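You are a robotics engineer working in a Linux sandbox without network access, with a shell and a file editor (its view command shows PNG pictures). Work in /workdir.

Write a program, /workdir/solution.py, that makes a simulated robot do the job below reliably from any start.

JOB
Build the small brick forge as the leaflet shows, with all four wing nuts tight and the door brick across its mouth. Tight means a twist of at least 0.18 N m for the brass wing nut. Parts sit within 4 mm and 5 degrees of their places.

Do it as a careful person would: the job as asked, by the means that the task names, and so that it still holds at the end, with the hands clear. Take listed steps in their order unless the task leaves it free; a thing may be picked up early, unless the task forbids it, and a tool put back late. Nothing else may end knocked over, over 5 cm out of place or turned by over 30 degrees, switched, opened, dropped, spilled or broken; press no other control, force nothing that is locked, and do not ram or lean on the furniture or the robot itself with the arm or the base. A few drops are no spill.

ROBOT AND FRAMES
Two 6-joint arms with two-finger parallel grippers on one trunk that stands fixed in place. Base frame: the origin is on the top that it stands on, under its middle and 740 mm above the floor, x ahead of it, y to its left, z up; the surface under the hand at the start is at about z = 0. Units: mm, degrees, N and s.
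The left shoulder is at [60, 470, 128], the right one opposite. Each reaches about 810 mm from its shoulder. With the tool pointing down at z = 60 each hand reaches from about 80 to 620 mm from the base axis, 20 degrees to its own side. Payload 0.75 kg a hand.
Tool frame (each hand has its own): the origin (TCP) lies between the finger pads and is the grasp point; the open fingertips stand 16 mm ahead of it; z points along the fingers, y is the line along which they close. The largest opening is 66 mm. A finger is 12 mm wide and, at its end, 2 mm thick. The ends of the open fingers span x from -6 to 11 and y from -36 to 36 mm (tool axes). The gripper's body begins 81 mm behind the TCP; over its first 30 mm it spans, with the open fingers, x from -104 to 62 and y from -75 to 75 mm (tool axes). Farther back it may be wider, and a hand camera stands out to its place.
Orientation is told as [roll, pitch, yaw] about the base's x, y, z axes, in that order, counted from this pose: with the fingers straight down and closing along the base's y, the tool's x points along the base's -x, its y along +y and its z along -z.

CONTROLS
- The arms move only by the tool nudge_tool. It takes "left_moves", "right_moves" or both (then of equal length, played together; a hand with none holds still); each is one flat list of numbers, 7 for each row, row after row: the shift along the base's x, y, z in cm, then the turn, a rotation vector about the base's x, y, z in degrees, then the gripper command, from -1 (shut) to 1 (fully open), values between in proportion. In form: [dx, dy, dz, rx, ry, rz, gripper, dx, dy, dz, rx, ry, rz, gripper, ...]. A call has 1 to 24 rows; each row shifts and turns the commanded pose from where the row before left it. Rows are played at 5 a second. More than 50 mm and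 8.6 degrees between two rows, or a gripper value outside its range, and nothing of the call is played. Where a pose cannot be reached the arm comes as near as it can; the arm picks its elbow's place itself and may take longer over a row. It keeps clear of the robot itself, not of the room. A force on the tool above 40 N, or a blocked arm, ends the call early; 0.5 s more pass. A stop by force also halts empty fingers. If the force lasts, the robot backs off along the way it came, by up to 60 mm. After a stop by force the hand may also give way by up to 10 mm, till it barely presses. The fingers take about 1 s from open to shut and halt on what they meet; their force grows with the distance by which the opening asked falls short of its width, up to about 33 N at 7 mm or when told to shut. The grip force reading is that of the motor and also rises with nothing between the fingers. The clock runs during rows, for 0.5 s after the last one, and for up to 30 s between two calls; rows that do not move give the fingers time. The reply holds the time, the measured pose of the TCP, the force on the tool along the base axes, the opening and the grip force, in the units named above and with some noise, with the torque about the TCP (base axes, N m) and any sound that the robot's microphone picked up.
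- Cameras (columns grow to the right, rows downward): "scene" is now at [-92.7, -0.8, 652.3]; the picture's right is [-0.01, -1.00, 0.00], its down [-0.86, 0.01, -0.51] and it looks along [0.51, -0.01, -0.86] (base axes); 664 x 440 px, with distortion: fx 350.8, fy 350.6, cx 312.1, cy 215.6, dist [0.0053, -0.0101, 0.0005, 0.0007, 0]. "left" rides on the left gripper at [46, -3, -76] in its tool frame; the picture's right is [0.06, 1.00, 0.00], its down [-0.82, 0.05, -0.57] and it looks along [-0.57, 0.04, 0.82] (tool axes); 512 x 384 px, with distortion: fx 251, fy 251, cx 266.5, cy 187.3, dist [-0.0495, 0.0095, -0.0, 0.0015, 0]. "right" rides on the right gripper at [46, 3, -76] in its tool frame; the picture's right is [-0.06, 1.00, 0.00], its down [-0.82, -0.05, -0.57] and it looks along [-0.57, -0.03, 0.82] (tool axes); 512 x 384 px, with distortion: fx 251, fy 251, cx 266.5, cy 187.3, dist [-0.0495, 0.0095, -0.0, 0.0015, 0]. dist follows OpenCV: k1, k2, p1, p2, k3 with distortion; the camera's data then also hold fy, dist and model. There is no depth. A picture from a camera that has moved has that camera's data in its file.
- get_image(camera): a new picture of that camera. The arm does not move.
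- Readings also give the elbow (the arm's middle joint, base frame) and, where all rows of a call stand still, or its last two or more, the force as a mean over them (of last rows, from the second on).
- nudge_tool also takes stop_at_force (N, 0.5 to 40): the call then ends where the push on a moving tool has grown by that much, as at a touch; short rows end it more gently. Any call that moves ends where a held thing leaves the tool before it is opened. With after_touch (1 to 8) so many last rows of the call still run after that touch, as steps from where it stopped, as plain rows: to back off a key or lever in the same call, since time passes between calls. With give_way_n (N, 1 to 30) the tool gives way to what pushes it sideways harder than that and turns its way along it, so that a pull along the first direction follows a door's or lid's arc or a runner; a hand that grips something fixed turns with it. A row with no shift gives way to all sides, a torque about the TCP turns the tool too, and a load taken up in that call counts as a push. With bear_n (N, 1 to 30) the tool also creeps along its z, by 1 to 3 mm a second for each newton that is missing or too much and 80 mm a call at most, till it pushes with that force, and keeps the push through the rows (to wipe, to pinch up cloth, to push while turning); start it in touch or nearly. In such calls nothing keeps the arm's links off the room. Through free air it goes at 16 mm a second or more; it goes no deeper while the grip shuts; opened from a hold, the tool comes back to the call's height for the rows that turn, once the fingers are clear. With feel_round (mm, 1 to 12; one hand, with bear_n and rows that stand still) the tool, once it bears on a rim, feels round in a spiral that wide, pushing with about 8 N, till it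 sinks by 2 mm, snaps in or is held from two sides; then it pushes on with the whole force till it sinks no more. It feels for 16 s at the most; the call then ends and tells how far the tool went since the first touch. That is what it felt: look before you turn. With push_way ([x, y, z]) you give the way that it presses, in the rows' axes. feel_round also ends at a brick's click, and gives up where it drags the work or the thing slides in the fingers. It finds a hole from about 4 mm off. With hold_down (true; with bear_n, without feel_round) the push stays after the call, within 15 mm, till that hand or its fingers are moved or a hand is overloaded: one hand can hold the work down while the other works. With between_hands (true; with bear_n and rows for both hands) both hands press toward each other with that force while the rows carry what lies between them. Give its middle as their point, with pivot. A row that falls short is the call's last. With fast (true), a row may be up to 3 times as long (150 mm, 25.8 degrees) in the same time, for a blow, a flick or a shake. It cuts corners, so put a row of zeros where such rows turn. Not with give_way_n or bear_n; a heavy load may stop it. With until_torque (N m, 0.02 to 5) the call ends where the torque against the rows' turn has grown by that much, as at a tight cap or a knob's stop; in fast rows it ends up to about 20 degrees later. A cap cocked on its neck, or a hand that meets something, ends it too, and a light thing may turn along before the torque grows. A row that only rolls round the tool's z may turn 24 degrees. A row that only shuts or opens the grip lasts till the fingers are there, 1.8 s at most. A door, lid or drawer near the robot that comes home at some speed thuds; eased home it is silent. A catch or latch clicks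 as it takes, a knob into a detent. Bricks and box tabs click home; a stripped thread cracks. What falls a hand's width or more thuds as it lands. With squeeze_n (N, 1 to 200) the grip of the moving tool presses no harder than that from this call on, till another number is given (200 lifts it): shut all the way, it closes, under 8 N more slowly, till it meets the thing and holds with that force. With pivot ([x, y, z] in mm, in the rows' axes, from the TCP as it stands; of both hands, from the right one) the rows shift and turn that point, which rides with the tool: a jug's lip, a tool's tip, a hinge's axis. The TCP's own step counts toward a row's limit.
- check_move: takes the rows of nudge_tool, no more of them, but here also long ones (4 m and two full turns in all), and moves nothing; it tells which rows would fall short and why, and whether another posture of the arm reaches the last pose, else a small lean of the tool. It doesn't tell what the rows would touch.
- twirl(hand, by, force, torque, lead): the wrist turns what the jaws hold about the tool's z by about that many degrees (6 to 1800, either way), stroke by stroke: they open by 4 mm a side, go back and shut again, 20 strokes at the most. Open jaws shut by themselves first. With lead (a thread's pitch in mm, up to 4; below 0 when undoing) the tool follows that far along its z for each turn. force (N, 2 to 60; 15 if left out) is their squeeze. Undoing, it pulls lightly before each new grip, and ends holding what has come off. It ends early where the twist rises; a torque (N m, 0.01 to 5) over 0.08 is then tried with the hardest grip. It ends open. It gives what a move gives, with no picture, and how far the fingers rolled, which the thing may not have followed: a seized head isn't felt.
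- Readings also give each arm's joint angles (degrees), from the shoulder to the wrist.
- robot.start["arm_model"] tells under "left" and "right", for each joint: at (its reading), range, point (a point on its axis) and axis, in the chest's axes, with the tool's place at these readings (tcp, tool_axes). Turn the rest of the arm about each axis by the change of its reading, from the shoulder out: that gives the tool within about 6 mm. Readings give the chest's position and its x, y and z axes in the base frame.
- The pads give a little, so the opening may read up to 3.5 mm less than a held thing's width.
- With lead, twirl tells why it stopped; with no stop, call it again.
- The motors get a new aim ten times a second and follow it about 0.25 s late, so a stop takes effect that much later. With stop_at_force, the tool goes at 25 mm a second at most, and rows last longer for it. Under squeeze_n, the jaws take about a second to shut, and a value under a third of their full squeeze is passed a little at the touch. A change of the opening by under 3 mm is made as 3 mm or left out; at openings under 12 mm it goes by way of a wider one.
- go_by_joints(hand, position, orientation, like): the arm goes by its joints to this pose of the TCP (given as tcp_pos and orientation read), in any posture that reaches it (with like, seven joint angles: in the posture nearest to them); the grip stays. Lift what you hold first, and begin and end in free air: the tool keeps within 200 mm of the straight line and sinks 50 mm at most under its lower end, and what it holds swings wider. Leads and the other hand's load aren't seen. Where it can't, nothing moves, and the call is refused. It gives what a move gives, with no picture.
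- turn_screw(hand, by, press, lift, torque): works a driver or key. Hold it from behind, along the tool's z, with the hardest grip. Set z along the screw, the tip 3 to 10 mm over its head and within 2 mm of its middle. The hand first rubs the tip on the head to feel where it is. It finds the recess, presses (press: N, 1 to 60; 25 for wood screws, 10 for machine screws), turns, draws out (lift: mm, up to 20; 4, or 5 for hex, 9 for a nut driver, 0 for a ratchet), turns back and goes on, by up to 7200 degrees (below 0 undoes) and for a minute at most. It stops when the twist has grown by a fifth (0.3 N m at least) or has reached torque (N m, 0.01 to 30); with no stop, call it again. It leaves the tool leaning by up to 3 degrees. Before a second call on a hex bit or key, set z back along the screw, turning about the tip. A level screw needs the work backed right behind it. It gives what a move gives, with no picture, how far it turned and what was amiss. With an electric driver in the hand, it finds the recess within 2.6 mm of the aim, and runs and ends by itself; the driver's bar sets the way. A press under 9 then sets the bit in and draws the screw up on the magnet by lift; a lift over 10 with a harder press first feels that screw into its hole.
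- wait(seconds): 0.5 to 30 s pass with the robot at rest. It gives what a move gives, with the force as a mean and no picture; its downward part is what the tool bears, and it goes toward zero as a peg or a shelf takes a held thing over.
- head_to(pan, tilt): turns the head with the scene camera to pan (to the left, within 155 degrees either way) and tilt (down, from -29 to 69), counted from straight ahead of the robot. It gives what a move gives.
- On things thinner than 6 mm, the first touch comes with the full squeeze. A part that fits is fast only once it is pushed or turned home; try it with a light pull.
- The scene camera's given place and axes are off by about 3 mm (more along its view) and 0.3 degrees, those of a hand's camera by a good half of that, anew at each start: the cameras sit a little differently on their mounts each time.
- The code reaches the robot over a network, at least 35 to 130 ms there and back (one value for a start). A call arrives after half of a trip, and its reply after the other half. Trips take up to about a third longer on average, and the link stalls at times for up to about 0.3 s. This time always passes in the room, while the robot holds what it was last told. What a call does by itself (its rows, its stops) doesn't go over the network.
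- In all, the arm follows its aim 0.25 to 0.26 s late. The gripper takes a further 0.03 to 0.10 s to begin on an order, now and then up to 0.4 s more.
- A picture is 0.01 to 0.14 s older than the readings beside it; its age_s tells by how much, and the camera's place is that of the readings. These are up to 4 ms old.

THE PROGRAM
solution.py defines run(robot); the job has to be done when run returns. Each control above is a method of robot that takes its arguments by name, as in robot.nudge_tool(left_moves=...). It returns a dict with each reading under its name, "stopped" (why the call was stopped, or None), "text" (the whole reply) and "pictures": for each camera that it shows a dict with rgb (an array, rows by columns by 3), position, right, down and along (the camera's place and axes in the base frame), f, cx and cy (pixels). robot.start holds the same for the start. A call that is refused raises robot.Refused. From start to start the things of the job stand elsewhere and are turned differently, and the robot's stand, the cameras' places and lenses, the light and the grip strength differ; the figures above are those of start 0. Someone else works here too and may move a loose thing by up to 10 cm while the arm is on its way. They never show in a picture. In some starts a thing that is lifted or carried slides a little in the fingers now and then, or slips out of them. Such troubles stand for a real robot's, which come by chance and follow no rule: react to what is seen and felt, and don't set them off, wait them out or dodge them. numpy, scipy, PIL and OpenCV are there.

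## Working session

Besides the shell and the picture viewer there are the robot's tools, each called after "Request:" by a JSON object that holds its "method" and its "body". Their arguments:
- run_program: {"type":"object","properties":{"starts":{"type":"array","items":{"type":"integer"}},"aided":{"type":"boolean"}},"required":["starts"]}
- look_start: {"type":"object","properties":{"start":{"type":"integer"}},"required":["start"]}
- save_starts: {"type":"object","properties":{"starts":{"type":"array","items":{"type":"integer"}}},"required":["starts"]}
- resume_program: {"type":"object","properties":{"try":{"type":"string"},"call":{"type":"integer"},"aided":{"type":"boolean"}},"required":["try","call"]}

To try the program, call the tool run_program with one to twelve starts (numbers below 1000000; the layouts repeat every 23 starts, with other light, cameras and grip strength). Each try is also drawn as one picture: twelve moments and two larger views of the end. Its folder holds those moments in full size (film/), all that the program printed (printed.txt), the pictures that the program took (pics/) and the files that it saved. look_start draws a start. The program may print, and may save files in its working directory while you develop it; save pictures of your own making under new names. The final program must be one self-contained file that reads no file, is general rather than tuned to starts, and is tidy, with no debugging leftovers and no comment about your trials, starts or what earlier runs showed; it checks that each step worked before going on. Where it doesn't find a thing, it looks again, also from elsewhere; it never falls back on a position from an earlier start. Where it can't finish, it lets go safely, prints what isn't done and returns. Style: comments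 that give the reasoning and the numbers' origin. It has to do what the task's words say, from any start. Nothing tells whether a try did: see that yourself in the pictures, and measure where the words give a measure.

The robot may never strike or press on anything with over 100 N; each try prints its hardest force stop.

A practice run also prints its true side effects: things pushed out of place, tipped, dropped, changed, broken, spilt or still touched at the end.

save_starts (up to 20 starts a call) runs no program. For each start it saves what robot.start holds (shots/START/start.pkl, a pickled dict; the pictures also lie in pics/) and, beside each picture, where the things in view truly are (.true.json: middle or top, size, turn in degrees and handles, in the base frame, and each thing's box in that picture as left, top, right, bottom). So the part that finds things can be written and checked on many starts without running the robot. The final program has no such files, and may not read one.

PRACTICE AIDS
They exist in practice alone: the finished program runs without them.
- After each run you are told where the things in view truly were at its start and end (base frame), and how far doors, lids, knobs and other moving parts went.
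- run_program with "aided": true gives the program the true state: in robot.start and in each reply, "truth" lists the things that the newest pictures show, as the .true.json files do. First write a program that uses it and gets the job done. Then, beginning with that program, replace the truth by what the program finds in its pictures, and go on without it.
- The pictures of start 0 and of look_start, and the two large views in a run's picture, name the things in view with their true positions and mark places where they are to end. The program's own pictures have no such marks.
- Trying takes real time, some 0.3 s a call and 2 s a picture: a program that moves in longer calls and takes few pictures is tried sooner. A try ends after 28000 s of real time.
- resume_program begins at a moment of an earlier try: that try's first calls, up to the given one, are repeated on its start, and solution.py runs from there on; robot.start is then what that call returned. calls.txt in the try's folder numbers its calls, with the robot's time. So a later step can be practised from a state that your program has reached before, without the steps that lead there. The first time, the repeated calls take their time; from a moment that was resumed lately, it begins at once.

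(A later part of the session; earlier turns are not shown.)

```bash
cd /workdir; cat src/00_head.py src/10_geometry.py src/20_parts.py
```

```text
import collections
import functools
import itertools
import math
import types

import cv2
import numpy as np
from numpy.linalg import norm
from scipy.linalg import block_diag
from scipy.spatial.transform import Rotation

# ---------------------------------------------------------------------------
# Geometry. A pose is a 4x4 matrix; a twist is [shift (mm), rotation vector (rad)].
# ---------------------------------------------------------------------------

X, Y, Z = np.eye(3)
DEG = math.pi / 180


def rot(vec):
    return cv2.Rodrigues(np.asarray(vec, float))[0]


def rotvec(R):
    return Rotation.from_matrix(R).as_rotvec()


def pose(p=(0, 0, 0), R=None):
    T = np.eye(4)
    T[:3, 3] = p
    if R is not None:
        T[:3, :3] = R
    return T


def turn(axis, degrees):
    return pose(R=rot(np.asarray(axis, float) * degrees * DEG))


def flat(x, y, z, yaw):
    """The pose of a level thing at (x, y, z), turned by yaw degrees."""
    return pose((x, y, z)) @ turn(Z, yaw)


def raised(T, height):
    return pose(Z * height) @ T


def about(T, degrees):
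    """A turn about the upright line through a pose."""
    return pose(T[:3, 3]) @ turn(Z, degrees) @ pose(-T[:3, 3])


def inv(T):
    return pose(-T[:3, :3].T @ T[:3, 3], T[:3, :3].T)


def move(T, P):
    return np.asarray(P, float) @ T[:3, :3].T + T[:3, 3]


def move_many(poses, P):
    return P @ np.swapaxes(poses[..., :3, :3], -1, -2) + poses[..., None, :3, 3]


def twisted(T, twist):
    """T shifted, and turned about its own origin, in the axes of its parent frame."""
    return pose(T[:3, 3] + twist[:3], rot(twist[3:]) @ T[:3, :3])


def twist_between(A, B):
    return np.r_[B[:3, 3] - A[:3, 3], rotvec(B[:3, :3] @ A[:3, :3].T)]


def gap(A, B):
    """The distance (mm) and the angle (degrees) between two poses."""
    t = twist_between(A, B)
    return norm(t[:3]), norm(t[3:]) / DEG


def heading_of(v):
    return math.atan2(v[1], v[0]) / DEG


def yaw_of(T):
    return heading_of(T[:3, 0])


def tilt_of(T):
    return math.acos(min(1.0, max(-1.0, T[2, 2]))) / DEG


def unit(v):
    return v / np.maximum(norm(v, axis=-1, keepdims=True), 1e-12)


def skew(v):
    return np.array([[0, -v[2], v[1]], [v[2], 0, -v[0]], [-v[1], v[0], 0]])


def lever(centre, R=np.eye(3)):
    """Turns a twist about a centre, in the axes R, into one about the origin."""
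    return np.block([[R, skew(centre) @ R], [0 * R, R]])


def twisted_many(T, twists):
    poses = np.tile(T, (len(twists), 1, 1))
    poses[:, :3, :3] = Rotation.from_rotvec(twists[:, 3:]).as_matrix() @ T[:3, :3]
    poses[:, :3, 3] += twists[:, :3]
    return poses


def spread(mm, degrees):
    """The covariance of a twist; each of the two is one standard deviation or three."""
    return np.diag(np.r_[np.broadcast_to(mm, 3), np.broadcast_to(degrees, 3) * DEG] ** 2)


class Solid:
    """A convex body between two polygons with the same number of corners."""

    def __init__(self, lower, upper, step=5.0):
        lower, upper = np.asarray(lower, float), np.asarray(upper, float)
        n = len(lower)
        self.corners = np.vstack([lower, upper])
        self.middle = self.corners.mean(0)
        after = np.roll(np.arange(n), -1)
        sides = np.cross(lower[after] - lower, upper - lower)
        caps = [np.cross(c[1] - c[0], c[2] - c[1]) for c in (lower, upper)]
        normals = unit(np.vstack([sides, caps]))
        on_face = np.vstack([lower, lower[:1], upper[:1]])
        self.normals = normals * np.sign(((on_face - self.middle) * normals).sum(1))[:, None]
        self.offsets = (self.normals * on_face).sum(1)
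        # Points along the edges, each with its direction and the normals of the two faces.
        self.edges = []
        for i in range(n):
            for a, b, other in ((lower[i], lower[after[i]], n), (upper[i], upper[after[i]], n + 1),
                                (lower[i], upper[i], (i - 1) % n)):
                count = max(1, round(norm(b - a) / step))
                for s in (np.arange(count) + 0.5) / count:
                    self.edges.append([a + s * (b - a), unit(b - a), self.normals[i], self.normals[other]])

    def hides(self, eye, P, slack):
        """Which of the points lie more than slack behind where their line of sight enters the body."""
        ray = P - eye
        length = norm(ray, axis=1)
        along = ray @ self.normals.T / length[:, None]
        room = self.offsets - 0.05 - self.normals @ eye
        reach = room / np.where(np.abs(along) < 1e-9, 1e-9, along)
        enter = np.where(along < 0, reach, 0).max(1)
        leave = np.where(along >= 0, reach, np.inf).min(1)
        return (enter < leave) & (enter < length - slack)


def box(xs, ys, zs, step=5.0):
    ring = [(xs[0], ys[0]), (xs[1], ys[0]), (xs[1], ys[1]), (xs[0], ys[1])]
    return Solid([(*c, zs[0]) for c in ring], [(*c, zs[1]) for c in ring], step)


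def block(length, width, height):
    return box((-length / 2, length / 2), (-width / 2, width / 2), (-height / 2, height / 2))


def shifted(solid, T, step=5.0):
    return Solid(*np.split(move(T, solid.corners), 2), step)


def cone(x, y, zs, radii, step=5.0, sides=16):
    angles = np.arange(sides) * 2 * math.pi / sides
    # The polygon is widened to the mean width of the circle that it stands for.
    wide = math.pi / sides / math.sin(math.pi / sides)
    rings = [np.c_[x + wide * r * np.cos(angles), y + wide * r * np.sin(angles), np.full(sides, z)]
             for z, r in zip(zs, radii)]
    return Solid(*rings, step)


class Shape:
    """What a camera sees of a thing: convex solids, and the rims of holes (x, y, z, radius, side).
    At the heights in seams two solids join smoothly, without an edge."""

    def __init__(self, solids, holes=(), seams=()):
        self.solids = solids
        rows = [edge for solid in solids for edge in solid.edges]
        on_solids = len(rows)
        for x, y, z, radius, side in holes:
            for a in np.arange(16) * math.pi / 8:
                out = np.array([math.cos(a), math.sin(a), 0])
                rows.append([np.array([x, y, z]) + radius * out, np.cross(Z, out), side * Z, side * Z])
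        self.rim = np.arange(len(rows)) >= on_solids
        self.points, self.tangents, self.face_a, self.face_b = np.array(rows).transpose(1, 0, 2)
        self.face_a[np.isin(self.points[:, 2], seams)] = self.face_b[np.isin(self.points[:, 2], seams)] = 0
        # Faces less than 30 degrees apart stand for a round surface: it shows only as an outline.
        self.round = ((self.face_a * self.face_b).sum(1) > math.cos(30 * DEG)) & ~self.rim
        self.corners = np.vstack([s.corners for s in solids])
        self.low, self.high = self.corners.min(0), self.corners.max(0)
        self.middle = (self.low + self.high) / 2
        self.radius = norm(self.corners - self.middle, axis=1).max()
        self.skin = np.vstack([self.corners, self.points[~self.rim]])
        self.normals = np.vstack([s.normals for s in solids])
        self.offsets = np.concatenate([s.offsets for s in solids])
        self.firsts = np.cumsum([0] + [len(s.offsets) for s in solids[:-1]])

    def facing(self, eye, rows=slice(None)):
        """Which edge points show from an eye (or from each of several eyes)."""
        sight = unit(eye[..., None, :] - self.points[rows])
        a, b = (sight * self.face_a[rows]).sum(-1), (sight * self.face_b[rows]).sum(-1)
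        return np.where(self.round[rows], (a > 0) != (b > 0), np.maximum(a, b) > 0.03)

    def distance(self, P):
        """A lower bound on the distance of points from the shape; below 0 inside it."""
        return np.maximum.reduceat(P @ self.normals.T - self.offsets, self.firsts, axis=1).min(1)


def clearance(a, A, b, B, enough):
    """The room between two shapes at the poses A and B; only values under enough are exact."""
    room = norm(move(A, a.middle) - move(B, b.middle)) - a.radius - b.radius
    if room >= enough:
        return room
    room = enough
    for one, other, T in ((a, b, inv(B) @ A), (b, a, inv(A) @ B)):
        P = move(T, one.skin)
        P = P[((P > other.low - enough) & (P < other.high + enough)).all(1)]
        if len(P):
            room = min(room, other.distance(P).min())
    return room
# ---------------------------------------------------------------------------
# The parts and their places. Sizes (mm) are measured on the parts, places on the leaflet.
# The forge's frame lies on the table midway between the four rods; x runs from mouth to back.
# ---------------------------------------------------------------------------

FLOOR, ROD_TOP, STRAP_TOP = 38.0, 148.0, 139.0
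RODS = [(x, y) for x in (51.0, -51.0) for y in (59.0, -59.0)]


class Kind:
    """A sort of thing: its shape, the colour of its first solid, and the ways it can lie on the table."""

    def __init__(self, name, count, colour, shape, rests, same=()):
        self.name, self.count, self.colour, self.shape = name, count, colour, shape
        self.rests = rests
        self.upright = rests[0]  # how it is put down for another grip
        self.righted = None  # let go from here, it drops from its side onto its foot
        self.same = [np.eye(4), *same]  # turns that leave it looking and working the same
        first = shape.solids[0]
        picks = first.corners[:: max(1, len(first.corners) // 8)]
        self.core = np.vstack([first.middle + s * (picks - first.middle) for s in (0.35, 0.75)])
        self.marks = []  # further colours that it is known by, each with the points that have it
        self.beyond = np.zeros((0, 3))  # points just past its ends, where its colour must have stopped


def brick(name, count, size, holes=(), bore=0.0, colour="grey"):
    rims = [(x, 0, side * size[2] / 2, bore / 2, side) for x in holes for side in (1, -1)]
    rests = [pose((0, 0, size[2] / 2)), pose((0, 0, size[1] / 2)) @ turn(X, 90)]
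    kind = Kind(name, count, colour, Shape([block(*size)], rims), rests, [turn(axis, 180) for axis in (Z, X, Y)])
    tilt = math.atan2(size[1], size[2]) - 12 * DEG  # 12 degrees past its balance
    kind.righted = pose(Z * (1 + (size[1] * math.sin(tilt) + size[2] * math.cos(tilt)) / 2), rot(X * tilt))
    kind.beyond = np.array([(side * (size[0] / 2 + 0.55 * size[2] + 5), y, 0) for side in (1, -1) for y in (-6, 6)])
    return kind


def wing(side):
    outline = [(5.6, 2.5), (11.6, 4.1), (15.9, 9.9), (16.5, 14.6), (14, 17.6), (10, 16.3), (5.4, 7.2)]
    return Solid(*[[(side * x, y, z) for x, z in outline] for y in (-1.6, 1.6)], step=2.0)


BASE = Kind("base", 1, "red", Shape(
    [box((-115, 84), (-85, 85), (18.5, FLOOR)), box((-135.5, 91.5), (-95, 95), (14, 18.5)),
     box((-119, -115), (-85, 85), (18.5, 46))] + [cone(x, y, (FLOOR, ROD_TOP), (3, 3), 6) for x, y in RODS]),
    [np.eye(4)])
WALL = brick("wall brick", 4, (152, 36, 32), (51, -51), 8)
SHORT = brick("short brick", 2, (78, 36, 32))
ROOF = brick("roof brick", 2, (154, 50, 32), (59, -59), 8)
SOCKET = brick("burner brick", 1, (154, 48, 56), (0,), 23.4)
STRAP = brick("strap", 2, (150, 25, 5), (59, -59), 7.5, "dark")
STRAP.rests = [pose((0, 0, 14.5)), pose((0, 0, 2.5))]  # on the rack's bars, or on the table
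STRAP.upright, STRAP.righted = STRAP.rests[1], None
DOOR = Kind("door brick", 1, "red", Shape(
    [box((-55, 55), (-16, 16), (0, 50)), cone(0, 0, (50, 61), (4, 4)), cone(0, 0, (61, 73), (9.4, 9.4))]),
    [np.eye(4), pose((0, 30, 16)) @ turn(X, 90)], [turn(Z, 180)])
COLLAR = 50.0  # the underside of the burner's collar, from its foot
BURNER = Kind("burner", 1, "grey", Shape(
    [cone(0, 0, zs, radii, sides=24) for zs, radii in (
        ((0, COLLAR), (10.5, 10.5)), ((COLLAR, 57.5), (17.5, 17.5)), ((57.5, 99.5), (10.5, 10.5)), ((99.5, 115.5), (10.5, 19)),
        ((115.5, 127), (19, 19)), ((127, 135), (6, 6)), ((135, 147), (3.7, 3.7)))], seams=(0.0, 99.5, 115.5)),
    [np.eye(4), pose((0, 73, 16.5)) @ turn(X, 88.7)])
BURNER.core = np.array([(0, 0, z) for z in (54, 65, 80, 95, 105)] + [(x, y, 118) for x in (-9, 9) for y in (-9, 9)])
# Standing, its steel mirrors the table; then the brass nipple gives it away.
BURNER.marks = [("brass", np.array([(0, 0, z) for z in (131, 135, 139, 143)]))]
# A wing nut lies on its wings and the rim of its boss, or stands on its boss.
NUT_LYING, NUT_STANDING = pose((0, 7, 8.3)) @ turn(X, 112), np.eye(4)
NUT = Kind("wing nut", 4, "brass", Shape([cone(0, 0, (0, 8.5), (7, 5.9), 9), wing(1), wing(-1)],
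                                         [(0, 0, 0, 3.6, -1), (0, 0, 8.5, 3.15, 1)]),
           [NUT_LYING, NUT_STANDING], [turn(Z, 180)])
NUT.upright, NUT.righted = NUT_STANDING, pose((0, 0, 3.2)) @ turn(X, 20)
NUT.core = np.array([(side * x, 0, z) for side in (1, -1) for x, z in ((4, 2), (4, 6), (8, 7), (11, 9), (12, 14), (14, 12))])
# Things that only have to be avoided: the leaflet, which leans back, and the burner's wooden holder.
LEAFLET = Kind("leaflet", 1, "grey", Shape([shifted(box((0, 3), (-210, 210), (0, 300)), pose((0, 0, 6)) @ turn(Y, 30), 15)]), [np.eye(4)])
HOLDER = Kind("holder", 1, "wood", Shape([box((-35, 35), (-35, 35), (0, 45))], [(0, 0, 45, 12, 1)]), [np.eye(4)])
KINDS = [BASE, LEAFLET, HOLDER, WALL, SHORT, ROOF, STRAP, NUT, SOCKET, BURNER, DOOR]

# The leaflet's steps 2 to 11, each part with its pose in the forge's frame.
STEPS = (
    [(WALL, flat(0, y, 54, 0)) for y in (59, -59)] + [(SHORT, flat(58, 0, 54, 90))]
    + [(WALL, flat(0, y, 86, 0)) for y in (59, -59)] + [(SHORT, flat(58, 0, 86, 90))]
    + [(ROOF, flat(x, 0, 118, 90)) for x in (51, -51)]
    + [(STRAP, flat(x, 0, 136.5, 90)) for x in (51, -51)]
    + [(NUT, flat(x, y, STRAP_TOP, 0)) for x, y in RODS]
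    + [(SOCKET, flat(0, 0, 130, 90)), (BURNER, flat(0, 0, 158 - COLLAR, 0)), (DOOR, flat(-96, 0, FLOOR, 90))]
)
```

```bash
cd /workdir; cat src/60_plan.py
```

```text
# ---------------------------------------------------------------------------
# Planning: grips, chains of pick and place, and paths that keep clear of everything known.
# ---------------------------------------------------------------------------

DOWN = turn(X, 180)  # a tool that points down, its camera towards +x
RACK = Shape([box((-48, 48), (-30, 30), (-14.5, -2.5), 12)])  # about a strap that lies on it
BERTH = Shape([cone(0, 0, (0, 20), (190, 190), 20)])  # the room that is kept free for a hand to work in
HOVER = 50.0  # how far over its grip a hand stops to look
# Openings: the fingers stand either side of a nut's boss and push its wings, or pass round the wings.
FORK, PAST_WINGS = 17.0, 42.0
FIRST_TURN = 45.0  # a thread takes within 30 degrees

# tool: its pose in the part's frame; width: what the fingers close on; spread: what they must clear on the way.
Grip = collections.namedtuple("Grip", "tool width spread cost")
# tool: the pose of the hand; opening: of the fingers there; drop: how far the part is let go over its place.
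Stop = collections.namedtuple("Stop", "arm grip tool opening drop cost")
# A place in the forge or on the table. gate: the height over it from which the part has to be lined up.
Goal = collections.namedtuple("Goal", "T gate final")


def grip_at(point, heading, lean, depth):
    """A tool over a point, which lies depth mm ahead of the TCP. It leans about the line of closing,
    towards its camera if lean is positive."""
    return pose(point) @ turn(Z, heading) @ turn(Y, lean) @ DOWN @ pose((0, 0, -depth))


def astride(foot, R):
    """A tool with the axes R whose fingers stand round the nut with this foot. Its axis goes through the
    top of the boss; the fingertips reach as low as they can and stay just clear of the strap as they turn."""
    axis = R[:, 2]
    tips = max(foot[2] + 3, STRAP_TOP + 3.5 + 12.5 * norm(axis[:2]))
    return pose(foot + 8 * Z + axis * (tips - foot[2] - 8) / axis[2], R) @ pose(-TIPS)


def is_lying(kind, T):
    return abs(T[2, 2]) < 0.7 if kind is not NUT else T[2, 2] < 0.7


def is_askew(arm):
    """A nut that is held by its wing tips and has turned by some degrees goes on turning till it snaps out."""
    return arm.load.kind is NUT and abs(arm.load.local[1, 0]) < math.cos(6 * DEG)


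@functools.lru_cache(None)
def grips(kind, lying):
    """The ways to hold a part. Upright costs least; a lean brings the wrist nearer to the shoulder."""
    found = []
    if kind is NUT and lying:
        # By the wing tips, with the lower corner of the fingertips down on the table; a finger between the
        # wings would wedge there. Where nothing else reaches, the fingers may stand a little askew.
        for heading, skew_by, lean in itertools.product((90, -90), (0, 12, -12), (0, 12, -12, 25, -25, 38, -38, 44, -44, 54, -54)):
            T = grip_at(move(NUT_LYING, (0, 0, 12)), heading + skew_by, lean, 13.5) @ pose((-2.5 * math.sin(lean * DEG), 0, 0))
            T = raised(T, 0.3 - move(T, [(6, 0, 16), (-6, 0, 16)])[:, 2].min())
            cost = abs(lean) / 40 + (heading < 0) * 0.5 + (abs(lean) > 50) + abs(skew_by) / 3
            found.append(Grip(inv(NUT_LYING) @ T, 33, 33, cost))
    elif kind is NUT:
        # The pads cover the last 11 mm of the fingers; a wing tip that rides on their rear edge tilts the nut.
        found = [Grip(grip_at((0, 0, 12), heading, lean, 12), 33, 33, abs(lean) / 8)
                 for heading in (90, -90) for lean in (0, -8, 8, -16, 16, -24, 24)]
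    elif kind is BURNER:  # by the tube between collar and bell, with the camera above so that it sees the foot
        found = [Grip(grip_at((0, 0, 79), heading, lean, 9.5), 21, 38, (lean + 60) ** 2 / 100)
                 for heading in range(0, 360, 15) for lean in (-60, -52, -68)]
    elif kind is DOOR:  # by the knob
        found = [Grip(grip_at((0, 0, 67), heading, lean, 9), 18.8, 18.8, abs(lean) / 25 + (lean > 0) * 0.5 + (heading % 180 != 90) * 0.3)
                 for heading in range(0, 360, 15) for lean in (0, -20, 20, -35, 35, -50, -62, -72)]
    elif lying:  # a brick on its side is taken near its upper edge, so that it can be tipped
        _, width, height = kind.shape.high - kind.shape.low
        found = [Grip(inv(kind.rests[1]) @ grip_at((0, 0, width - 8), heading, lean, 8), height, height, abs(lean) / 20)
                 for heading in (0, 180) for lean in (0, -15, 15, -30, 30)]
    else:
        _, width, height = kind.shape.high - kind.shape.low
        # A part with holes is held off its middle, so that the camera looks straight down the nearer hole.
        aside = {WALL: 14, ROOF: 20, STRAP: 18}.get(kind, 0)
        # The fingertips end this far under the top: as low as the neighbours in the forge allow.
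        sunk = {WALL: (24, 18), SHORT: (22, 17), SOCKET: (19,), STRAP: (7.5, 4.6)}.get(kind, (24,))
        depth = 13 if kind is STRAP else 8
        for heading, lean, tips in itertools.product((0, 180), (0, -8, 8, -12, 12, -17, 17, -25, 25, -35, 35, -45), sunk):
            T = turn(Z, heading) @ grip_at((aside, 0, height / 2 - tips + 16 - depth), 0, lean, depth)
            if kind is STRAP:
                T = raised(T, height / 2 - tips - move(T, [(6, 0, 16), (-6, 0, 16)])[:, 2].min())
            found.append(Grip(T, width, width, abs(lean) / (8 if kind is STRAP else 20) + (lean > 0) * 0.3 + (sunk[0] - tips) / 4))
    return sorted(found, key=lambda grip: grip.cost)


def forge_goal(kind, T):
    """The goal for a part whose place is T, with what stands in its way: rods, neighbours or the lip."""
    foot = T[2, 3] + kind.shape.low[2]
    top = {SHORT: foot + 32, SOCKET: 134, BURNER: 158, DOOR: 46}.get(kind, ROD_TOP)
    return Goal(T, top - foot, True)


class Planner:
    def __init__(self, world):
        self.world = world

    def obstacles(self, *but):
        found = [(t.shape, t.T) for t in self.world.known() if t not in but and t.parent not in self.world.arms]
        # A burner that was lost from sight may still stand there.
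        found += [(t.shape, t.last_seen) for t in self.world.things if t.kind is BURNER and t.local is None and t.last_seen is not None]
        return found + [(RACK, T) for T in self.world.rack if not any(t.kind is STRAP for t in but)] + [(FIXTURES, np.eye(4))]

    def room(self, arm, q, opening, obstacles, enough, load=None, table=True):
        """The least distance of the hand, the forearm and a load (shape, pose in the hand) from the obstacles."""
        T = arm.tool_at(q)
        hand = gripper(round(opening))
        bodies = [(hand, T)] + ([(load[0], T @ load[1])] if load else [])
        room = enough
        for shape, at in bodies:
            heights = move(at, shape.corners)[:, 2]
            room = min(room, heights.min() if table or heights.min() < -0.1 else heights[:32].min() - 3)
            for other in obstacles:
                room = min(room, clearance(shape, at, *other, enough))
        balls = arm.balls(q)[3:]
        room = min(room, balls[:, 2].min() - 45)
        for shape, at in obstacles:
            if norm(balls - move(at, shape.middle), axis=1).min() < shape.radius + 45 + enough:
                room = min(room, shape.distance(move(inv(at), balls)).min() - 45)
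        return room

    def within(self, arm, T):
        """A quick test of whether the wrist can be near this pose at all."""
        return norm(T[:3, 3] - HAND * T[:3, 2] - arm.shoulder) < 612

    def strain(self, *postures):
        """A cost for working near the end of a joint's range, where there is little room to correct."""
        return max(np.clip(1 - np.minimum(q - LOW, HIGH - q) / [10, 8, 22, 20, 14, 15], 0, 1).sum() for q in postures) * 2

    def take_hold(self, arm, kind, T, grip, obstacles):
        """The stop at which an arm can take a part at T with this grip, or None."""
        tool = T @ grip.tool
        postures = self.within(arm, raised(tool, 20)) and [arm.reach(raised(tool, h)) for h in (0, HOVER - 15)]
        if not postures or any(q is None for q in postures):
            return None
        for penalty, extra in ((0, 20), (0.3, 12), (1.0, 7)):
            opening = min(OPEN, grip.spread + extra)
            if self.room(arm, postures[0], opening, obstacles, 8, table=False) > (5 if extra > 7 else 1.5):
                middle = arm.angles_for(raised(tool, 17))
                if min(self.room(arm, q, opening, obstacles, 8) for q in (middle, postures[1])) > 3:
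                    return Stop(arm, grip, tool, opening, 0, grip.cost + penalty + self.strain(*postures))
        return None

    def set_in(self, arm, kind, goal, grip, obstacles, margin=2.4):
        """The stop at which an arm with this grip can let go of a part at a goal, or None."""
        tool = goal.T @ grip.tool
        entry = self.entry(kind, goal, tool)
        postures = self.within(arm, entry) and [arm.reach(tool), arm.reach(entry)]
        if postures and kind is NUT and goal.final:
            postures.append(arm.reach(about(goal.T, -FIRST_TURN - 5 * margin) @ raised(tool, goal.gate)))
        if not postures or any(q is None for q in postures):
            return None
        opening = min(OPEN, grip.spread + (7 if kind is DOOR else 9))
        # Where the hand would meet the rods, or its fingertips what lies under a strap, it lets go a little early.
        for drop in (0, 3, 5, 7, 9, 11, 13, 15) if goal.final and kind in (WALL, SHORT) else (0, 3, 5) if kind is STRAP else (0,):
            q = arm.reach(raised(tool, drop))
            if q is not None and self.room(arm, q, opening, obstacles, 8, table=False) > (margin if goal.final else 6):
                way = [arm.angles_for(raised(tool, h)) for h in np.linspace(drop, entry[2, 3] - tool[2, 3], 4)[1:]]
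                if min(self.room(arm, q, opening, obstacles, 8) for q in way) > margin:
                    cost = drop / (5 if kind is SHORT else 10) + self.strain(*postures)
                    return Stop(arm, grip, tool, opening, drop, cost)
        return None

    def entry(self, kind, goal, tool):
        """Where the way in begins: over everything that the part has to pass."""
        if kind is DOOR and goal.final:
            return pose(-18 * self.world.base.T[:3, 0]) @ raised(tool, 30)
        return raised(tool, goal.gate + (12 if kind in (NUT, SHORT) else 32 if kind is SOCKET and goal.final else 18))

    def turned(self, kind, goal):
        """The goal in each turn of the part that comes to the same."""
        if not goal.final:
            return [goal]
        angles = range(0, 360, 15) if kind in (NUT, BURNER) else (0, 180)
        return [goal._replace(T=goal.T @ turn(Z, angle)) for angle in angles]

    def picks(self, kind, T, obstacles, choices, most=None):
        stops = (self.take_hold(arm, kind, T, grip, obstacles) for arm, grip in choices)
        return sorted(itertools.islice(filter(None, stops), most), key=lambda stop: stop.cost)

    def holds(self, thing, obstacles, most):
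        """The better ways to take a part where it lies."""
        choices = [(arm, grip) for grip in grips(thing.kind, is_lying(thing.kind, thing.T)) for arm in self.world.arms]
        return self.picks(thing.kind, thing.T, obstacles, choices, most)

    def aside(self, thing, reserved):
        """A way to put a part elsewhere on the table, clear of some reserved (shape, pose)."""
        obstacles = self.obstacles(thing)
        return self.relay(thing, self.holds(thing, obstacles, 30), [], obstacles + reserved)

    def endings(self, kind, goal, obstacles, margin=2.4):
        """The better ways to hold a part as it goes to its goal, each as (stop, turn of the goal)."""
        found, tried = [], {}
        for grip, arm in itertools.product(grips(kind, False), self.world.arms):
            if found and grip.cost > 2.5 + min(stop.cost + stop.grip.cost for stop, _ in found):
                break
            stops = []
            for end in self.turned(kind, goal):
                key = arm, tuple(np.round(end.T @ grip.tool, 2).ravel())  # other grips and turns give the same pose
                if key not in tried:
                    tried[key] = self.set_in(arm, kind, end, grip, obstacles, margin)
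                if tried[key]:
                    stops.append((tried[key]._replace(grip=grip), end))
            found += sorted(stops, key=lambda pair: pair[0].cost)[:1]
        return found

    def route(self, thing, goal):
        """The first pick and place of the cheapest way to bring a part to its goal: (cost, pick, goal, place)."""
        kind, obstacles = thing.kind, self.obstacles(thing)
        endings = self.endings(kind, goal, obstacles) or self.endings(kind, goal, obstacles, 1.5)
        onward = [(stop.arm, stop.grip, stop.cost) for stop, _ in endings]
        if thing.parent in self.world.arms:
            pick = self.as_held(thing.parent)
            direct = [(place.cost, pick, end, place) for end in self.turned(kind, goal)
                      for place in [self.set_in(pick.arm, kind, end, pick.grip, obstacles, 1.0)] if place]
            if direct and not is_askew(pick.arm) and thing.failures % 3 != 2:  # a grip that has failed twice is changed
                return min(direct, key=lambda way: way[0])
            return self.relay(thing, [pick], onward, obstacles)
        if not endings:
            return None
        lying = is_lying(kind, thing.T)
        direct = [(pick.cost + place.cost, pick, end, place) for place, end in ([] if lying and kind.righted is not None else endings)
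                  for pick in self.picks(kind, thing.T, obstacles, [(place.arm, place.grip)])]
        best = min(direct, key=lambda way: way[0], default=None)
        if best and best[0] < 3 + min(grip.cost + cost for _, grip, cost in onward):
            return best
        relay = self.relay(thing, self.holds(thing, obstacles, 30), onward, obstacles)
        return min(filter(None, (best, relay)), key=lambda way: way[0], default=None)

    def as_held(self, arm):
        return Stop(arm, arm.grip._replace(tool=inv(arm.load.local)), arm.T, 0, 0, 0)

    def relay(self, thing, picks, onward, obstacles):
        """A way to stand a part on the table for another grip. One that lies is taken with the hand leaning
        one way and let go with the opposite lean; where there is no room for that, it is first laid down elsewhere."""
        def from_above(T, grip):
            return T is not None and (T @ grip.tool)[2, 2] < -0.4
        kind, arms = thing.kind, self.world.arms
        if not onward or thing.parent in arms or is_lying(kind, thing.T):
            onward = onward + [(arm, grip, 2) for arm in arms for grip in grips(kind, False)[:2]]
        ways = [(kind.upright, kind.upright, onward), (kind.righted, kind.upright, onward)]
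        if kind.righted is not None:
            lying = kind.rests[kind is not NUT]
            ways.append((raised(lying, 1), lying, [(arm, grip, 3) for arm in arms for grip in grips(kind, True)
                                                   if from_above(kind.righted, grip) and any(arm is pick.arm for pick in picks)]))
        for let_go, rest, later in ways:
            ready = [pick for pick in picks if from_above(let_go, pick.grip)]
            way = ready and self.by_way_of_table(kind, thing.T, ready, let_go, rest, later, obstacles)
            if way:
                return way
        return None

    def fork(self, nut):
        """The arm and the tool's axes for screwing a nut down, leaning no more than the reach calls for."""
        rod, ways = np.r_[nut.T[:2, 3], ROD_TOP], []
        obstacles = self.obstacles(nut, *(thing for thing in self.world.forge() if thing.kind is not NUT))
        for arm, lean, aside in itertools.product(self.world.arms, range(0, 28, 2), (0, 30, -30)):
            T = grip_at(rod, heading_of(rod - arm.shoulder) + aside, -lean, 16)
            q = np.r_[arm.angles_for(T)[:5], 0]
            if (q > LOW).all() and (q < HIGH).all():
                ways.append((lean / 10 + abs(aside) / 60 + self.strain(q) + np.clip((48 - q[2]) / 12, 0, 3), arm, q))
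        for _, arm, q in sorted(ways, key=lambda way: way[0]):
            if all(self.room(arm, np.r_[q[:5], roll], PAST_WINGS, obstacles, 12) > 10 for roll in range(-160, 121, 20)):
                return arm, arm.tool_at(q)[:3, :3]
        raise Trouble("no hand has room to turn the wing nut")

    def spots(self):
        """Poses on the table in random order."""
        for _ in range(6000):
            x, y, yaw = self.world.random.uniform((70, -420, -180), (560, 420, 180))
            if self.world.random.random() < 0.6:  # both arms reach only the strip along the middle
                y /= 2
            yield flat(x, y, 0, yaw)

    def by_way_of_table(self, kind, T, picks, let_go, rest, onward, obstacles):
        """A spot on the table where one of these picks can put the part, for one of the onward grips to take it."""
        onward = sorted(onward, key=lambda choice: choice[1].cost + choice[2])
        best, tested = None, 0
        for spot in self.spots():
            there, goal = spot @ rest, Goal(spot @ let_go, 8, False)
            givers = [pick for pick in picks if self.within(pick.arm, raised(goal.T @ pick.grip.tool, 45))]
            takers = givers and [choice for choice in onward if self.within(choice[0], raised(there @ choice[1].tool, 50))]
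            if not takers:
                continue
            cost = 2 + norm(spot[:2, 3] - T[:2, 3]) / 500
            if best and cost + givers[0].cost + takers[0][1].cost + takers[0][2] > best[0] - 0.1:
                continue
            room = min(clearance(kind.shape, there, *other, 40) for other in obstacles)
            if room < (22 if kind is NUT else 10):
                continue
            cost += (40 - room) / 30
            give = next(((pick, stop) for pick in givers[:8]
                         for stop in [self.set_in(pick.arm, kind, goal, pick.grip, obstacles)] if stop), None)
            take = give and next((stop.cost + more for arm, grip, more in takers[:10]
                                  for stop in [self.take_hold(arm, kind, there, grip, obstacles)] if stop), None)
            if take is not None and (best is None or cost + give[0].cost + give[1].cost + take < best[0]):
                best = cost + give[0].cost + give[1].cost + take, give[0], goal, give[1]
            tested += 1
            if tested > (60 if best else 400):
                break
        return best

    def path(self, arm, goal, opening):
        """Joint angles that lead from where the arm is to a goal, 22 mm clear of everything but at the two ends."""
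        obstacles = self.obstacles()
        for other in self.world.arms:
            if other is not arm:
                obstacles.append((gripper(OPEN), other.T))
        load = arm.load and (arm.load.shape, arm.load.local)
        ends = [(arm.tool_at(q)[:3, 3], min(22, self.room(arm, q, opening, obstacles, 22, load)) - 1.5) for q in (arm.q, goal)]

        def free(a, b, most=22):
            count = math.ceil((np.abs(b - a) * DEG * [550, 550, 400, 220, 220, 120]).sum() / 22) + 1
            for s in sorted(np.linspace(0, 1, count), key=lambda s: abs(s - 0.5) * 7 % 1):
                q = a + s * (b - a)
                here = arm.tool_at(q)[:3, 3]
                need = min([most] + [room + 0.25 * max(0, norm(here - end) - 25) for end, room in ends])
                if self.room(arm, q, opening, obstacles, 22, load) < need - 0.01:
                    return False
            return True

        def over(q, height):
            """Straight up from q; where the arm is too short for that, the wrist draws in as it rises."""
            T = raised(arm.tool_at(q), height)
            inward = unit((arm.shoulder - T[:3, 3]) * [1, 1, 0])
            tries = (arm.reach(twisted(T, np.r_[inward * pull, np.cross(Z, inward) * lean * DEG]))
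                     for lean, pull in ((0, 0), (5, 0), (10, 0), (16, 0), (22, 10), (25, 40), (25, 90)))
            return next((up for up in tries if up is not None), q)

        if free(arm.q, goal):
            return [goal]
        starts, finishes = [[arm.q]], [[goal]]
        for height in (30, 60, 95, 135, 180):
            for ways, (_, room) in zip((starts, finishes), ends):
                up = over(ways[0][0], height)
                if free(ways[-1][-1], up, min(room, 10)):
                    ways.append(ways[-1] + [up])
            for a, b in itertools.product(starts[-2:], finishes[-2:]):
                if free(a[-1], b[-1]):
                    return a[1:] + b[::-1]
        for _ in range(150):
            a, b = (ways[self.world.random.integers(len(ways))] for ways in (starts, finishes))
            via = a[-1] + (b[-1] - a[-1]) * self.world.random.random() + self.world.random.normal(size=6) * [15, 12, 15, 10, 10, 30]
            via = np.clip(via - [0, 12, 0, 0, 0, 0], LOW, HIGH)
            if free(a[-1], via) and free(via, b[-1]):
                return a[1:] + [via] + b[::-1]
        raise Trouble(f"no clear path for the {arm.side} arm")
```

```bash
cd /workdir; cat src/70_job.py src/80_steps.py
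```

```text
# ---------------------------------------------------------------------------
# Moving the hands through free air, and keeping track of where things are.
# ---------------------------------------------------------------------------

# How a part may sit in the fingers, in the tool's axes: the pads fix it across, but not along them.
IN_HAND = spread((1.5, 0.7, 1.5), (1.0, 2.5, 1.0))
CARRIED = spread((1.0, 0.1, 1.0), (0.3, 1.5, 0.3))
TWISTED = spread(0, (1.5, 0, 2.5))  # a nut held by its wing tips can also turn askew
SLID = spread((7, 1.5, 6), (3, 14, 3))


class Scout:
    def __init__(self, robot):
        self.robot = robot
        self.world = World(robot)
        self.plan = Planner(self.world)
        self.vanished = False  # whether a thing has gone from its place since the last survey

    def travel(self, arm, T, opening=None):
        """Takes a hand through free air to a pose."""
        goal = arm.reach(T)
        if goal is None:
            raise Trouble(f"the {arm.side} arm does not reach that far")
        if opening is not None:
            arm.opening = opening
        arm.follow(self.plan.path(arm, goal, arm.width if arm.load else max(arm.width, arm.opening)), 30 if arm.load else 42)

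    def park(self, arm):
        side = np.sign(arm.shoulder[1])
        T = grip_at((230, 540 * side, 270), 180 + 25 * side, 0, 0)
        if gap(arm.T, T)[0] > 40 and not arm.load:
            self.travel(arm, T)

    def make_way(self, arm):
        for other in self.world.arms:
            if other is not arm:
                self.park(other)

    def rise(self, arm, height):
        """Straight up by a height, or as much of it as the arm can."""
        heights = [h for h in np.linspace(height, 0, 9) if arm.reach(raised(arm.T, h)) is not None]
        if heights and heights[0] > 1:
            arm.follow(arm.line(raised(arm.T, heights[0])), 14)

    def lift_clear(self, arm, least):
        """Straight up till the hand and its load are free of rods, holder and neighbours."""
        obstacles, load = self.plan.obstacles(), arm.load and (arm.load.shape, arm.load.local)
        free = (h for h in range(least, 160, 8)
                if self.plan.room(arm, arm.angles_for(raised(arm.T, h)), arm.width, obstacles, 8, load) > 7)
        self.rise(arm, next(free, least))

    def missing(self):
        return [kind for kind in KINDS if len(self.world.known(kind)) < kind.count]

    def look(self, arm):
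        """A picture from a hand. What it holds may have slid, and is then sought more widely."""
        world, load = self.world, arm.load
        if load:
            world.loosen(load, CARRIED + (load.kind is NUT) * TWISTED)
        picture = world.look(arm.side)
        if load and picture.supports.get(load, 0) < 0.55:
            world.loosen(load, SLID)
            picture.supports.update(world.fit(picture, [load]))
        self.review(picture)
        return picture

    def review(self, picture):
        for thing in self.world.known():
            if thing.doubts and thing in picture.supports and thing.parent is None and thing is not self.world.base:
                self.refind(picture, thing)
        if NUT in self.missing():
            self.world.spot_nuts(picture)

    def refind(self, picture, thing):
        """Looks for a thing near where it was: someone may have moved it by 10 cm. If it is not
        found but its colour is still there, it stays in the map as something to keep clear of."""
        world, kind, was = self.world, thing.kind, thing.T
        world.lose(thing)
        if world.detect(picture, [kind], was[:3, 3], 120 + kind.shape.radius, usual=False):
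            return
        if world.tint(picture, kind, inv(picture.eye.T) @ was) > 0.5:
            world.set_down(thing, was, 3, 4)
        else:
            self.vanished = True

    def glance(self):
        """A picture from the head, to notice what has been moved."""
        self.review(self.world.look("scene"))
        if self.vanished or self.world.base.doubts:
            self.survey()

    def survey(self):
        """Three pictures from the head, with the arms out of the way. Clear finds go first, so that
        they can account for their pixels before the doubtful ones are weighed."""
        world, pictures = self.world, []
        for arm in world.arms:
            self.park(arm)
        for pan in (28, -28, 0):
            self.robot.head_to(pan=pan, tilt=55)
            pictures.insert(0, world.look("scene"))
            if world.base.doubts:
                self.refind_forge(pictures[0])
            for thing in world.known():
                if thing.doubts and thing.parent is None and thing is not world.base:
                    world.lose(thing)
        for kinds, least, usual in (([BASE, LEAFLET], 0.5, True), (KINDS, 0.75, True), (KINDS, 0.75, True), (KINDS, 0.62, False)):
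            for picture in pictures:
                world.recall(picture)
                world.detect(picture, [kind for kind in kinds if kind is not NUT], usual=usual, least=least)
        for picture in pictures:
            world.recall(picture)
            world.spot_nuts(picture)
        self.vanished = False

    def refind_forge(self, picture):
        """The forge is sought as a whole, in widening circles."""
        world, base = self.world, self.world.base
        was = base.T
        for mm, degrees in ((8, 3), (25, 8), (50, 15), (70, 25)):
            world.set_down(base, was, mm, degrees)
            if world.fit(picture, [thing for thing in world.forge() if thing.kind is not NUT]).get(base, 0) > 0.5:
                return
        world.set_down(base, was, 5, 3)

    def view(self, arm, point, height):
        """Shows a hand's camera a point from about a height over it."""
        for rise, lean, aside in itertools.product((0, 50), (0, -15, 15, -30, 30), (150, -150, 90, -90, 30, -30)):
            T = grip_at(point, heading_of(point - arm.shoulder) + aside, lean, 0)
            camera = T @ self.world.eyes[arm.side].local
            # The fingers hide the lower half of the picture, so the point is put above its middle.
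            sight = unit(camera[:3, 2] - 0.3 * camera[:3, 1])
            T = pose(point + sight * (height + rise + 76) / sight[2] - camera[:3, 3]) @ T
            q = arm.reach(T)
            if q is not None and self.plan.strain(q) < 1 and self.plan.room(arm, q, OPEN, self.plan.obstacles(), 35) >= 35:
                self.make_way(arm)
                self.travel(arm, T, OPEN)
                return self.look(arm)
        return None

    def view_by_either(self, point, *heights):
        """Like view, by the nearer hand that can."""
        arms = sorted(self.world.arms, key=lambda arm: norm(arm.shoulder - point))
        return next(filter(None, (self.view(arm, point, height) for height in heights for arm in arms)), None)

    def calibrate(self):
        """Each hand looks at its side of the table, which tells its errors before it comes near anything."""
        for arm in self.world.arms:
            side = np.sign(arm.shoulder[1])
            for x, y in ((280, 330), (420, 200), (260, 110)):
                picture = self.view(arm, np.array([x, side * y, 0.0]), 215)
                if picture:
                    self.world.detect(picture, [kind for kind in self.missing() if kind is not NUT], least=0.7)

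    def loose(self, kind):
        return [thing for thing in self.world.known(kind) if not thing.built_in]

    def look_for(self, point, kinds, usual=True):
        """Looks at a point of the table with a hand. Every look spots missing nuts by itself."""
        picture = self.view_by_either(point, 170)
        if picture:
            self.world.detect(picture, [kind for kind in kinds if kind is not NUT], usual=usual, least=0.7 if usual else 0.6)

    def seek(self, kind):
        """Looks for a missing part: from the head, then with the hands over the whole table."""
        self.survey()
        places = [np.array([x, y, 0.0]) for x in (120, 330, 540) for y in range(-600, 601, 200)]
        # What the head cannot see lies behind other things, most of all behind the forge.
        places.sort(key=lambda p: norm(p - self.world.base.T[:3, 3] - 170 * X) if self.world.known(BASE) else 0)
        for point in places:
            if self.loose(kind):
                return
            self.look_for(point, [kind], usual=False)
        if not self.loose(kind):
            raise Missing(f"no loose {kind.name} is to be seen")

    def inspect(self, thing):
        """Has a hand look closely at a part of which only the place is known."""
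        kind, spot = thing.kind, thing.T[:3, 3] * [1, 1, 0]
        picture = self.view_by_either(spot, *((60, 140) if kind is NUT else (150,)))
        self.world.lose(thing)
        if picture is None:
            raise Trouble(f"no hand gets to see the {kind.name}")
        if not self.world.detect(picture, [kind], spot, 20 + 1.2 * kind.shape.radius, usual=False):
            self.world.spot_nuts(picture)
            raise Trouble(f"the {kind.name} is not where it was seen")
# ---------------------------------------------------------------------------
# The job, step by step.
# ---------------------------------------------------------------------------


class Job(Hands):
    def __init__(self, robot):
        super().__init__(robot)
        self.parts = {}  # the part that was built in at each step
        self.done = set()

    def build(self):
        self.survey()
        if not self.world.known(BASE):
            self.seek(BASE)
        self.calibrate()
        if self.missing():  # the strip behind the base is hidden from the head
            self.look_for(self.world.base.T[:3, 3] + 150 * X, self.missing())
        for number in range(len(STEPS)):
            self.step(number)

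    def step(self, number):
        """Works at a step, by whatever the state of its part calls for, till it is done."""
        kind, place = STEPS[number]
        trouble, last, patience = None, "it is not in its place", 24
        while patience > 0:
            patience -= 1
            try:
                if trouble:
                    trouble = None
                    self.recover()
                part = self.parts.get(number)
                if part and part.built_in:
                    if kind is NUT:
                        self.screw_down(part)
                    self.done.add(number)
                    return
                self.advance(number, kind, place)
            except (Trouble, self.robot.Refused) as error:
                trouble = last = error
                patience -= 12 * isinstance(error, Missing)  # the whole table is searched twice at the most
        raise Trouble(f"gave up on the {kind.name}: {last}")

    def advance(self, number, kind, place):
        """Finds the part for a step, or brings it one pick and place nearer."""
        world = self.world
        held = [arm.load for arm in world.arms if arm.load]
        if not held:
            self.glance()
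            if self.rescue(number):
                return
        if not self.loose(kind):
            self.seek(kind)
        goal = forge_goal(kind, world.base.T @ place)
        if kind is BURNER:  # it goes where the hole has come to lie
            goal.T[:2, 3] = world.known(SOCKET)[0].T[:2, 3]
        for thing in held or sorted(self.loose(kind), key=lambda t: norm(t.T[:2, 3] - goal.T[:2, 3])):
            if thing.sketchy:
                self.inspect(thing)
                return
            way = self.plan.route(thing, goal)
            if way:
                if self.carry(thing, way):
                    self.parts[number] = thing
                    thing.built_in = True
                return
        if held or not any(self.unblock(thing) for thing in self.loose(kind)):
            raise Trouble(f"no way to bring the {kind.name} to its place")

    def to_come(self, first, last=None):
        """The shapes and poses of the parts of these steps, as they will stand in the forge."""
        return [(kind.shape, self.world.base.T @ place) for kind, place in STEPS[first:last]]

    def rescue(self, number):
        """Takes away a part that the growing forge would wall in. Returns whether there was anything to do."""
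        world, plan = self.world, self.plan
        due = {kind: step for step, (kind, _) in enumerate(STEPS)}
        for thing in world.known():
            # A hand spans 112 mm from its axis, so only what lies that near the base can be walled in.
            if (thing.built_in or due.get(thing.kind, 0) <= number or number >= due[STRAP]
                    or clearance(thing.shape, thing.T, BASE.shape, world.base.T, 110) >= 110):
                continue
            if thing.sketchy:
                self.inspect(thing)
                return True
            gone = [t for t in world.known() if not t.built_in and due.get(t.kind, len(STEPS)) < due[thing.kind]]
            later = plan.obstacles(thing, *gone) + self.to_come(number, min(due[thing.kind], due[STRAP] + 1))
            if all(stop.cost > 3.5 for stop in plan.holds(thing, later, 4)):
                way = plan.aside(thing, [(BERTH, world.base.T)])
                if way:
                    self.carry(thing, way)
                    return True
        return False

    def unblock(self, thing):
        """Puts aside a neighbour that leaves no room to take a part. Returns whether it did."""
        others = [t for t in self.world.known() if t is not thing and not t.built_in and t.kind not in (BASE, LEAFLET, HOLDER)]
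        others.sort(key=lambda t: norm(t.T[:2, 3] - thing.T[:2, 3]))
        for count in (1, 2):
            for some in itertools.combinations(others[:4], count):
                if len(self.plan.holds(thing, self.plan.obstacles(thing, *some), 30)) > len(self.plan.holds(thing, self.plan.obstacles(thing), 30)):
                    if some[0].sketchy:
                        self.inspect(some[0])
                        return True
                    way = self.plan.aside(some[0], [(BERTH, self.world.base.T), (BERTH, flat(*thing.T[:2, 3], 0, 0))])
                    if way:
                        self.carry(some[0], way)
                        return True
        return False

    def carry(self, thing, way):
        """One pick and place. Returns whether the part is now in the forge."""
        _, pick, end, place = way
        base = self.world.base
        local = inv(base.T) @ end.T
        if thing is not pick.arm.load:
            self.pick(thing, pick)
        thing.failures += end.final or thing.failures % 3 == 2
        self.place(end._replace(T=base.T @ local) if end.final else end, place)
        if end.final and thing.kind is not NUT:
            self.check_place(pick.arm, thing, local)
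        return end.final

    def check_place(self, arm, thing, local):
        """Looks whether a part that was let go sits in its place. It is first tried there, and only then sought around it."""
        world, free = self.world, thing.kind in (SHORT, SOCKET, DOOR)
        near, wide = spread((1.5, 1.5, 0.4), (0.3, 0.3, 1.5)) * (1 if free else 0.25), spread((6, 6, 6), (4, 4, 6))
        for attempt in range(2):
            world.set(thing, world.base.T @ local, near, world.base)
            picture = self.look(arm) if attempt == 0 else self.view_by_either(thing.T[:3, 3], 90) or self.look(arm)
            support = picture.supports.get(thing, 0)
            if support < 0.55:
                world.set(thing, world.base.T @ local, wide, world.base)
                if world.fit(picture, [thing]).get(thing, 0) < max(0.55, support + 0.2):
                    continue
            far, angle = gap(thing.local, local)
            if far < 3.2 and (angle < 4 or thing.kind is BURNER):
                return
            if attempt:
                raise Trouble(f"the {thing.kind.name} sits {far:.1f} mm and {angle:.1f} degrees off")
        if support < 0.3:
            world.lose(thing)
            self.vanished = True
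            raise Trouble(f"the {thing.kind.name} does not show in its place")
        world.set(thing, world.base.T @ local, near, world.base)

    def recover(self):
        """Frees the hands after something went wrong, and finds out what they still hold."""
        world = self.world
        for arm in world.arms:
            arm.call("wait", seconds=0.5)
            thing = arm.load
            if thing and arm.is_empty():
                world.set_down(thing, flat(*thing.T[:2, 3], 0, yaw_of(thing.T)) @ thing.kind.upright, 20, 20)
                thing.sketchy, arm.load = True, None
            if not arm.load and arm.width < 24:
                arm.set_opening(30)
            self.lift_clear(arm, 0)
            if self.vanished:  # it may now stand anywhere near, up to the burner's height
                self.rise(arm, max(0.0, 165 - move(arm.T, TIPS)[2]))
        if world.base.doubts:
            self.survey()

    def finish(self):
        """Puts down what a hand still holds, takes the hands away and tells how things stand."""
        for arm in self.world.arms:
            try:
                if arm.load:
                    way = self.plan.relay(arm.load, [self.plan.as_held(arm)], [], self.plan.obstacles(arm.load))
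                    if way:
                        self.place(*way[2:])
                self.lift_clear(arm, 0)
                self.park(arm)
            except (Trouble, self.robot.Refused) as trouble:
                print(f"The {arm.side} hand could not be cleared: {trouble}.")
        left = [STEPS[number][0].name for number in range(len(STEPS)) if number not in self.done]
        print("Not done: " + ", ".join(left) + "." if left else "The forge is built and its wing nuts are tight.")


def run(robot):
    job = Job(robot)
    try:
        job.build()
    except (Trouble, robot.Refused) as trouble:
        print(f"Stopped: {trouble}.")
    job.finish()
```

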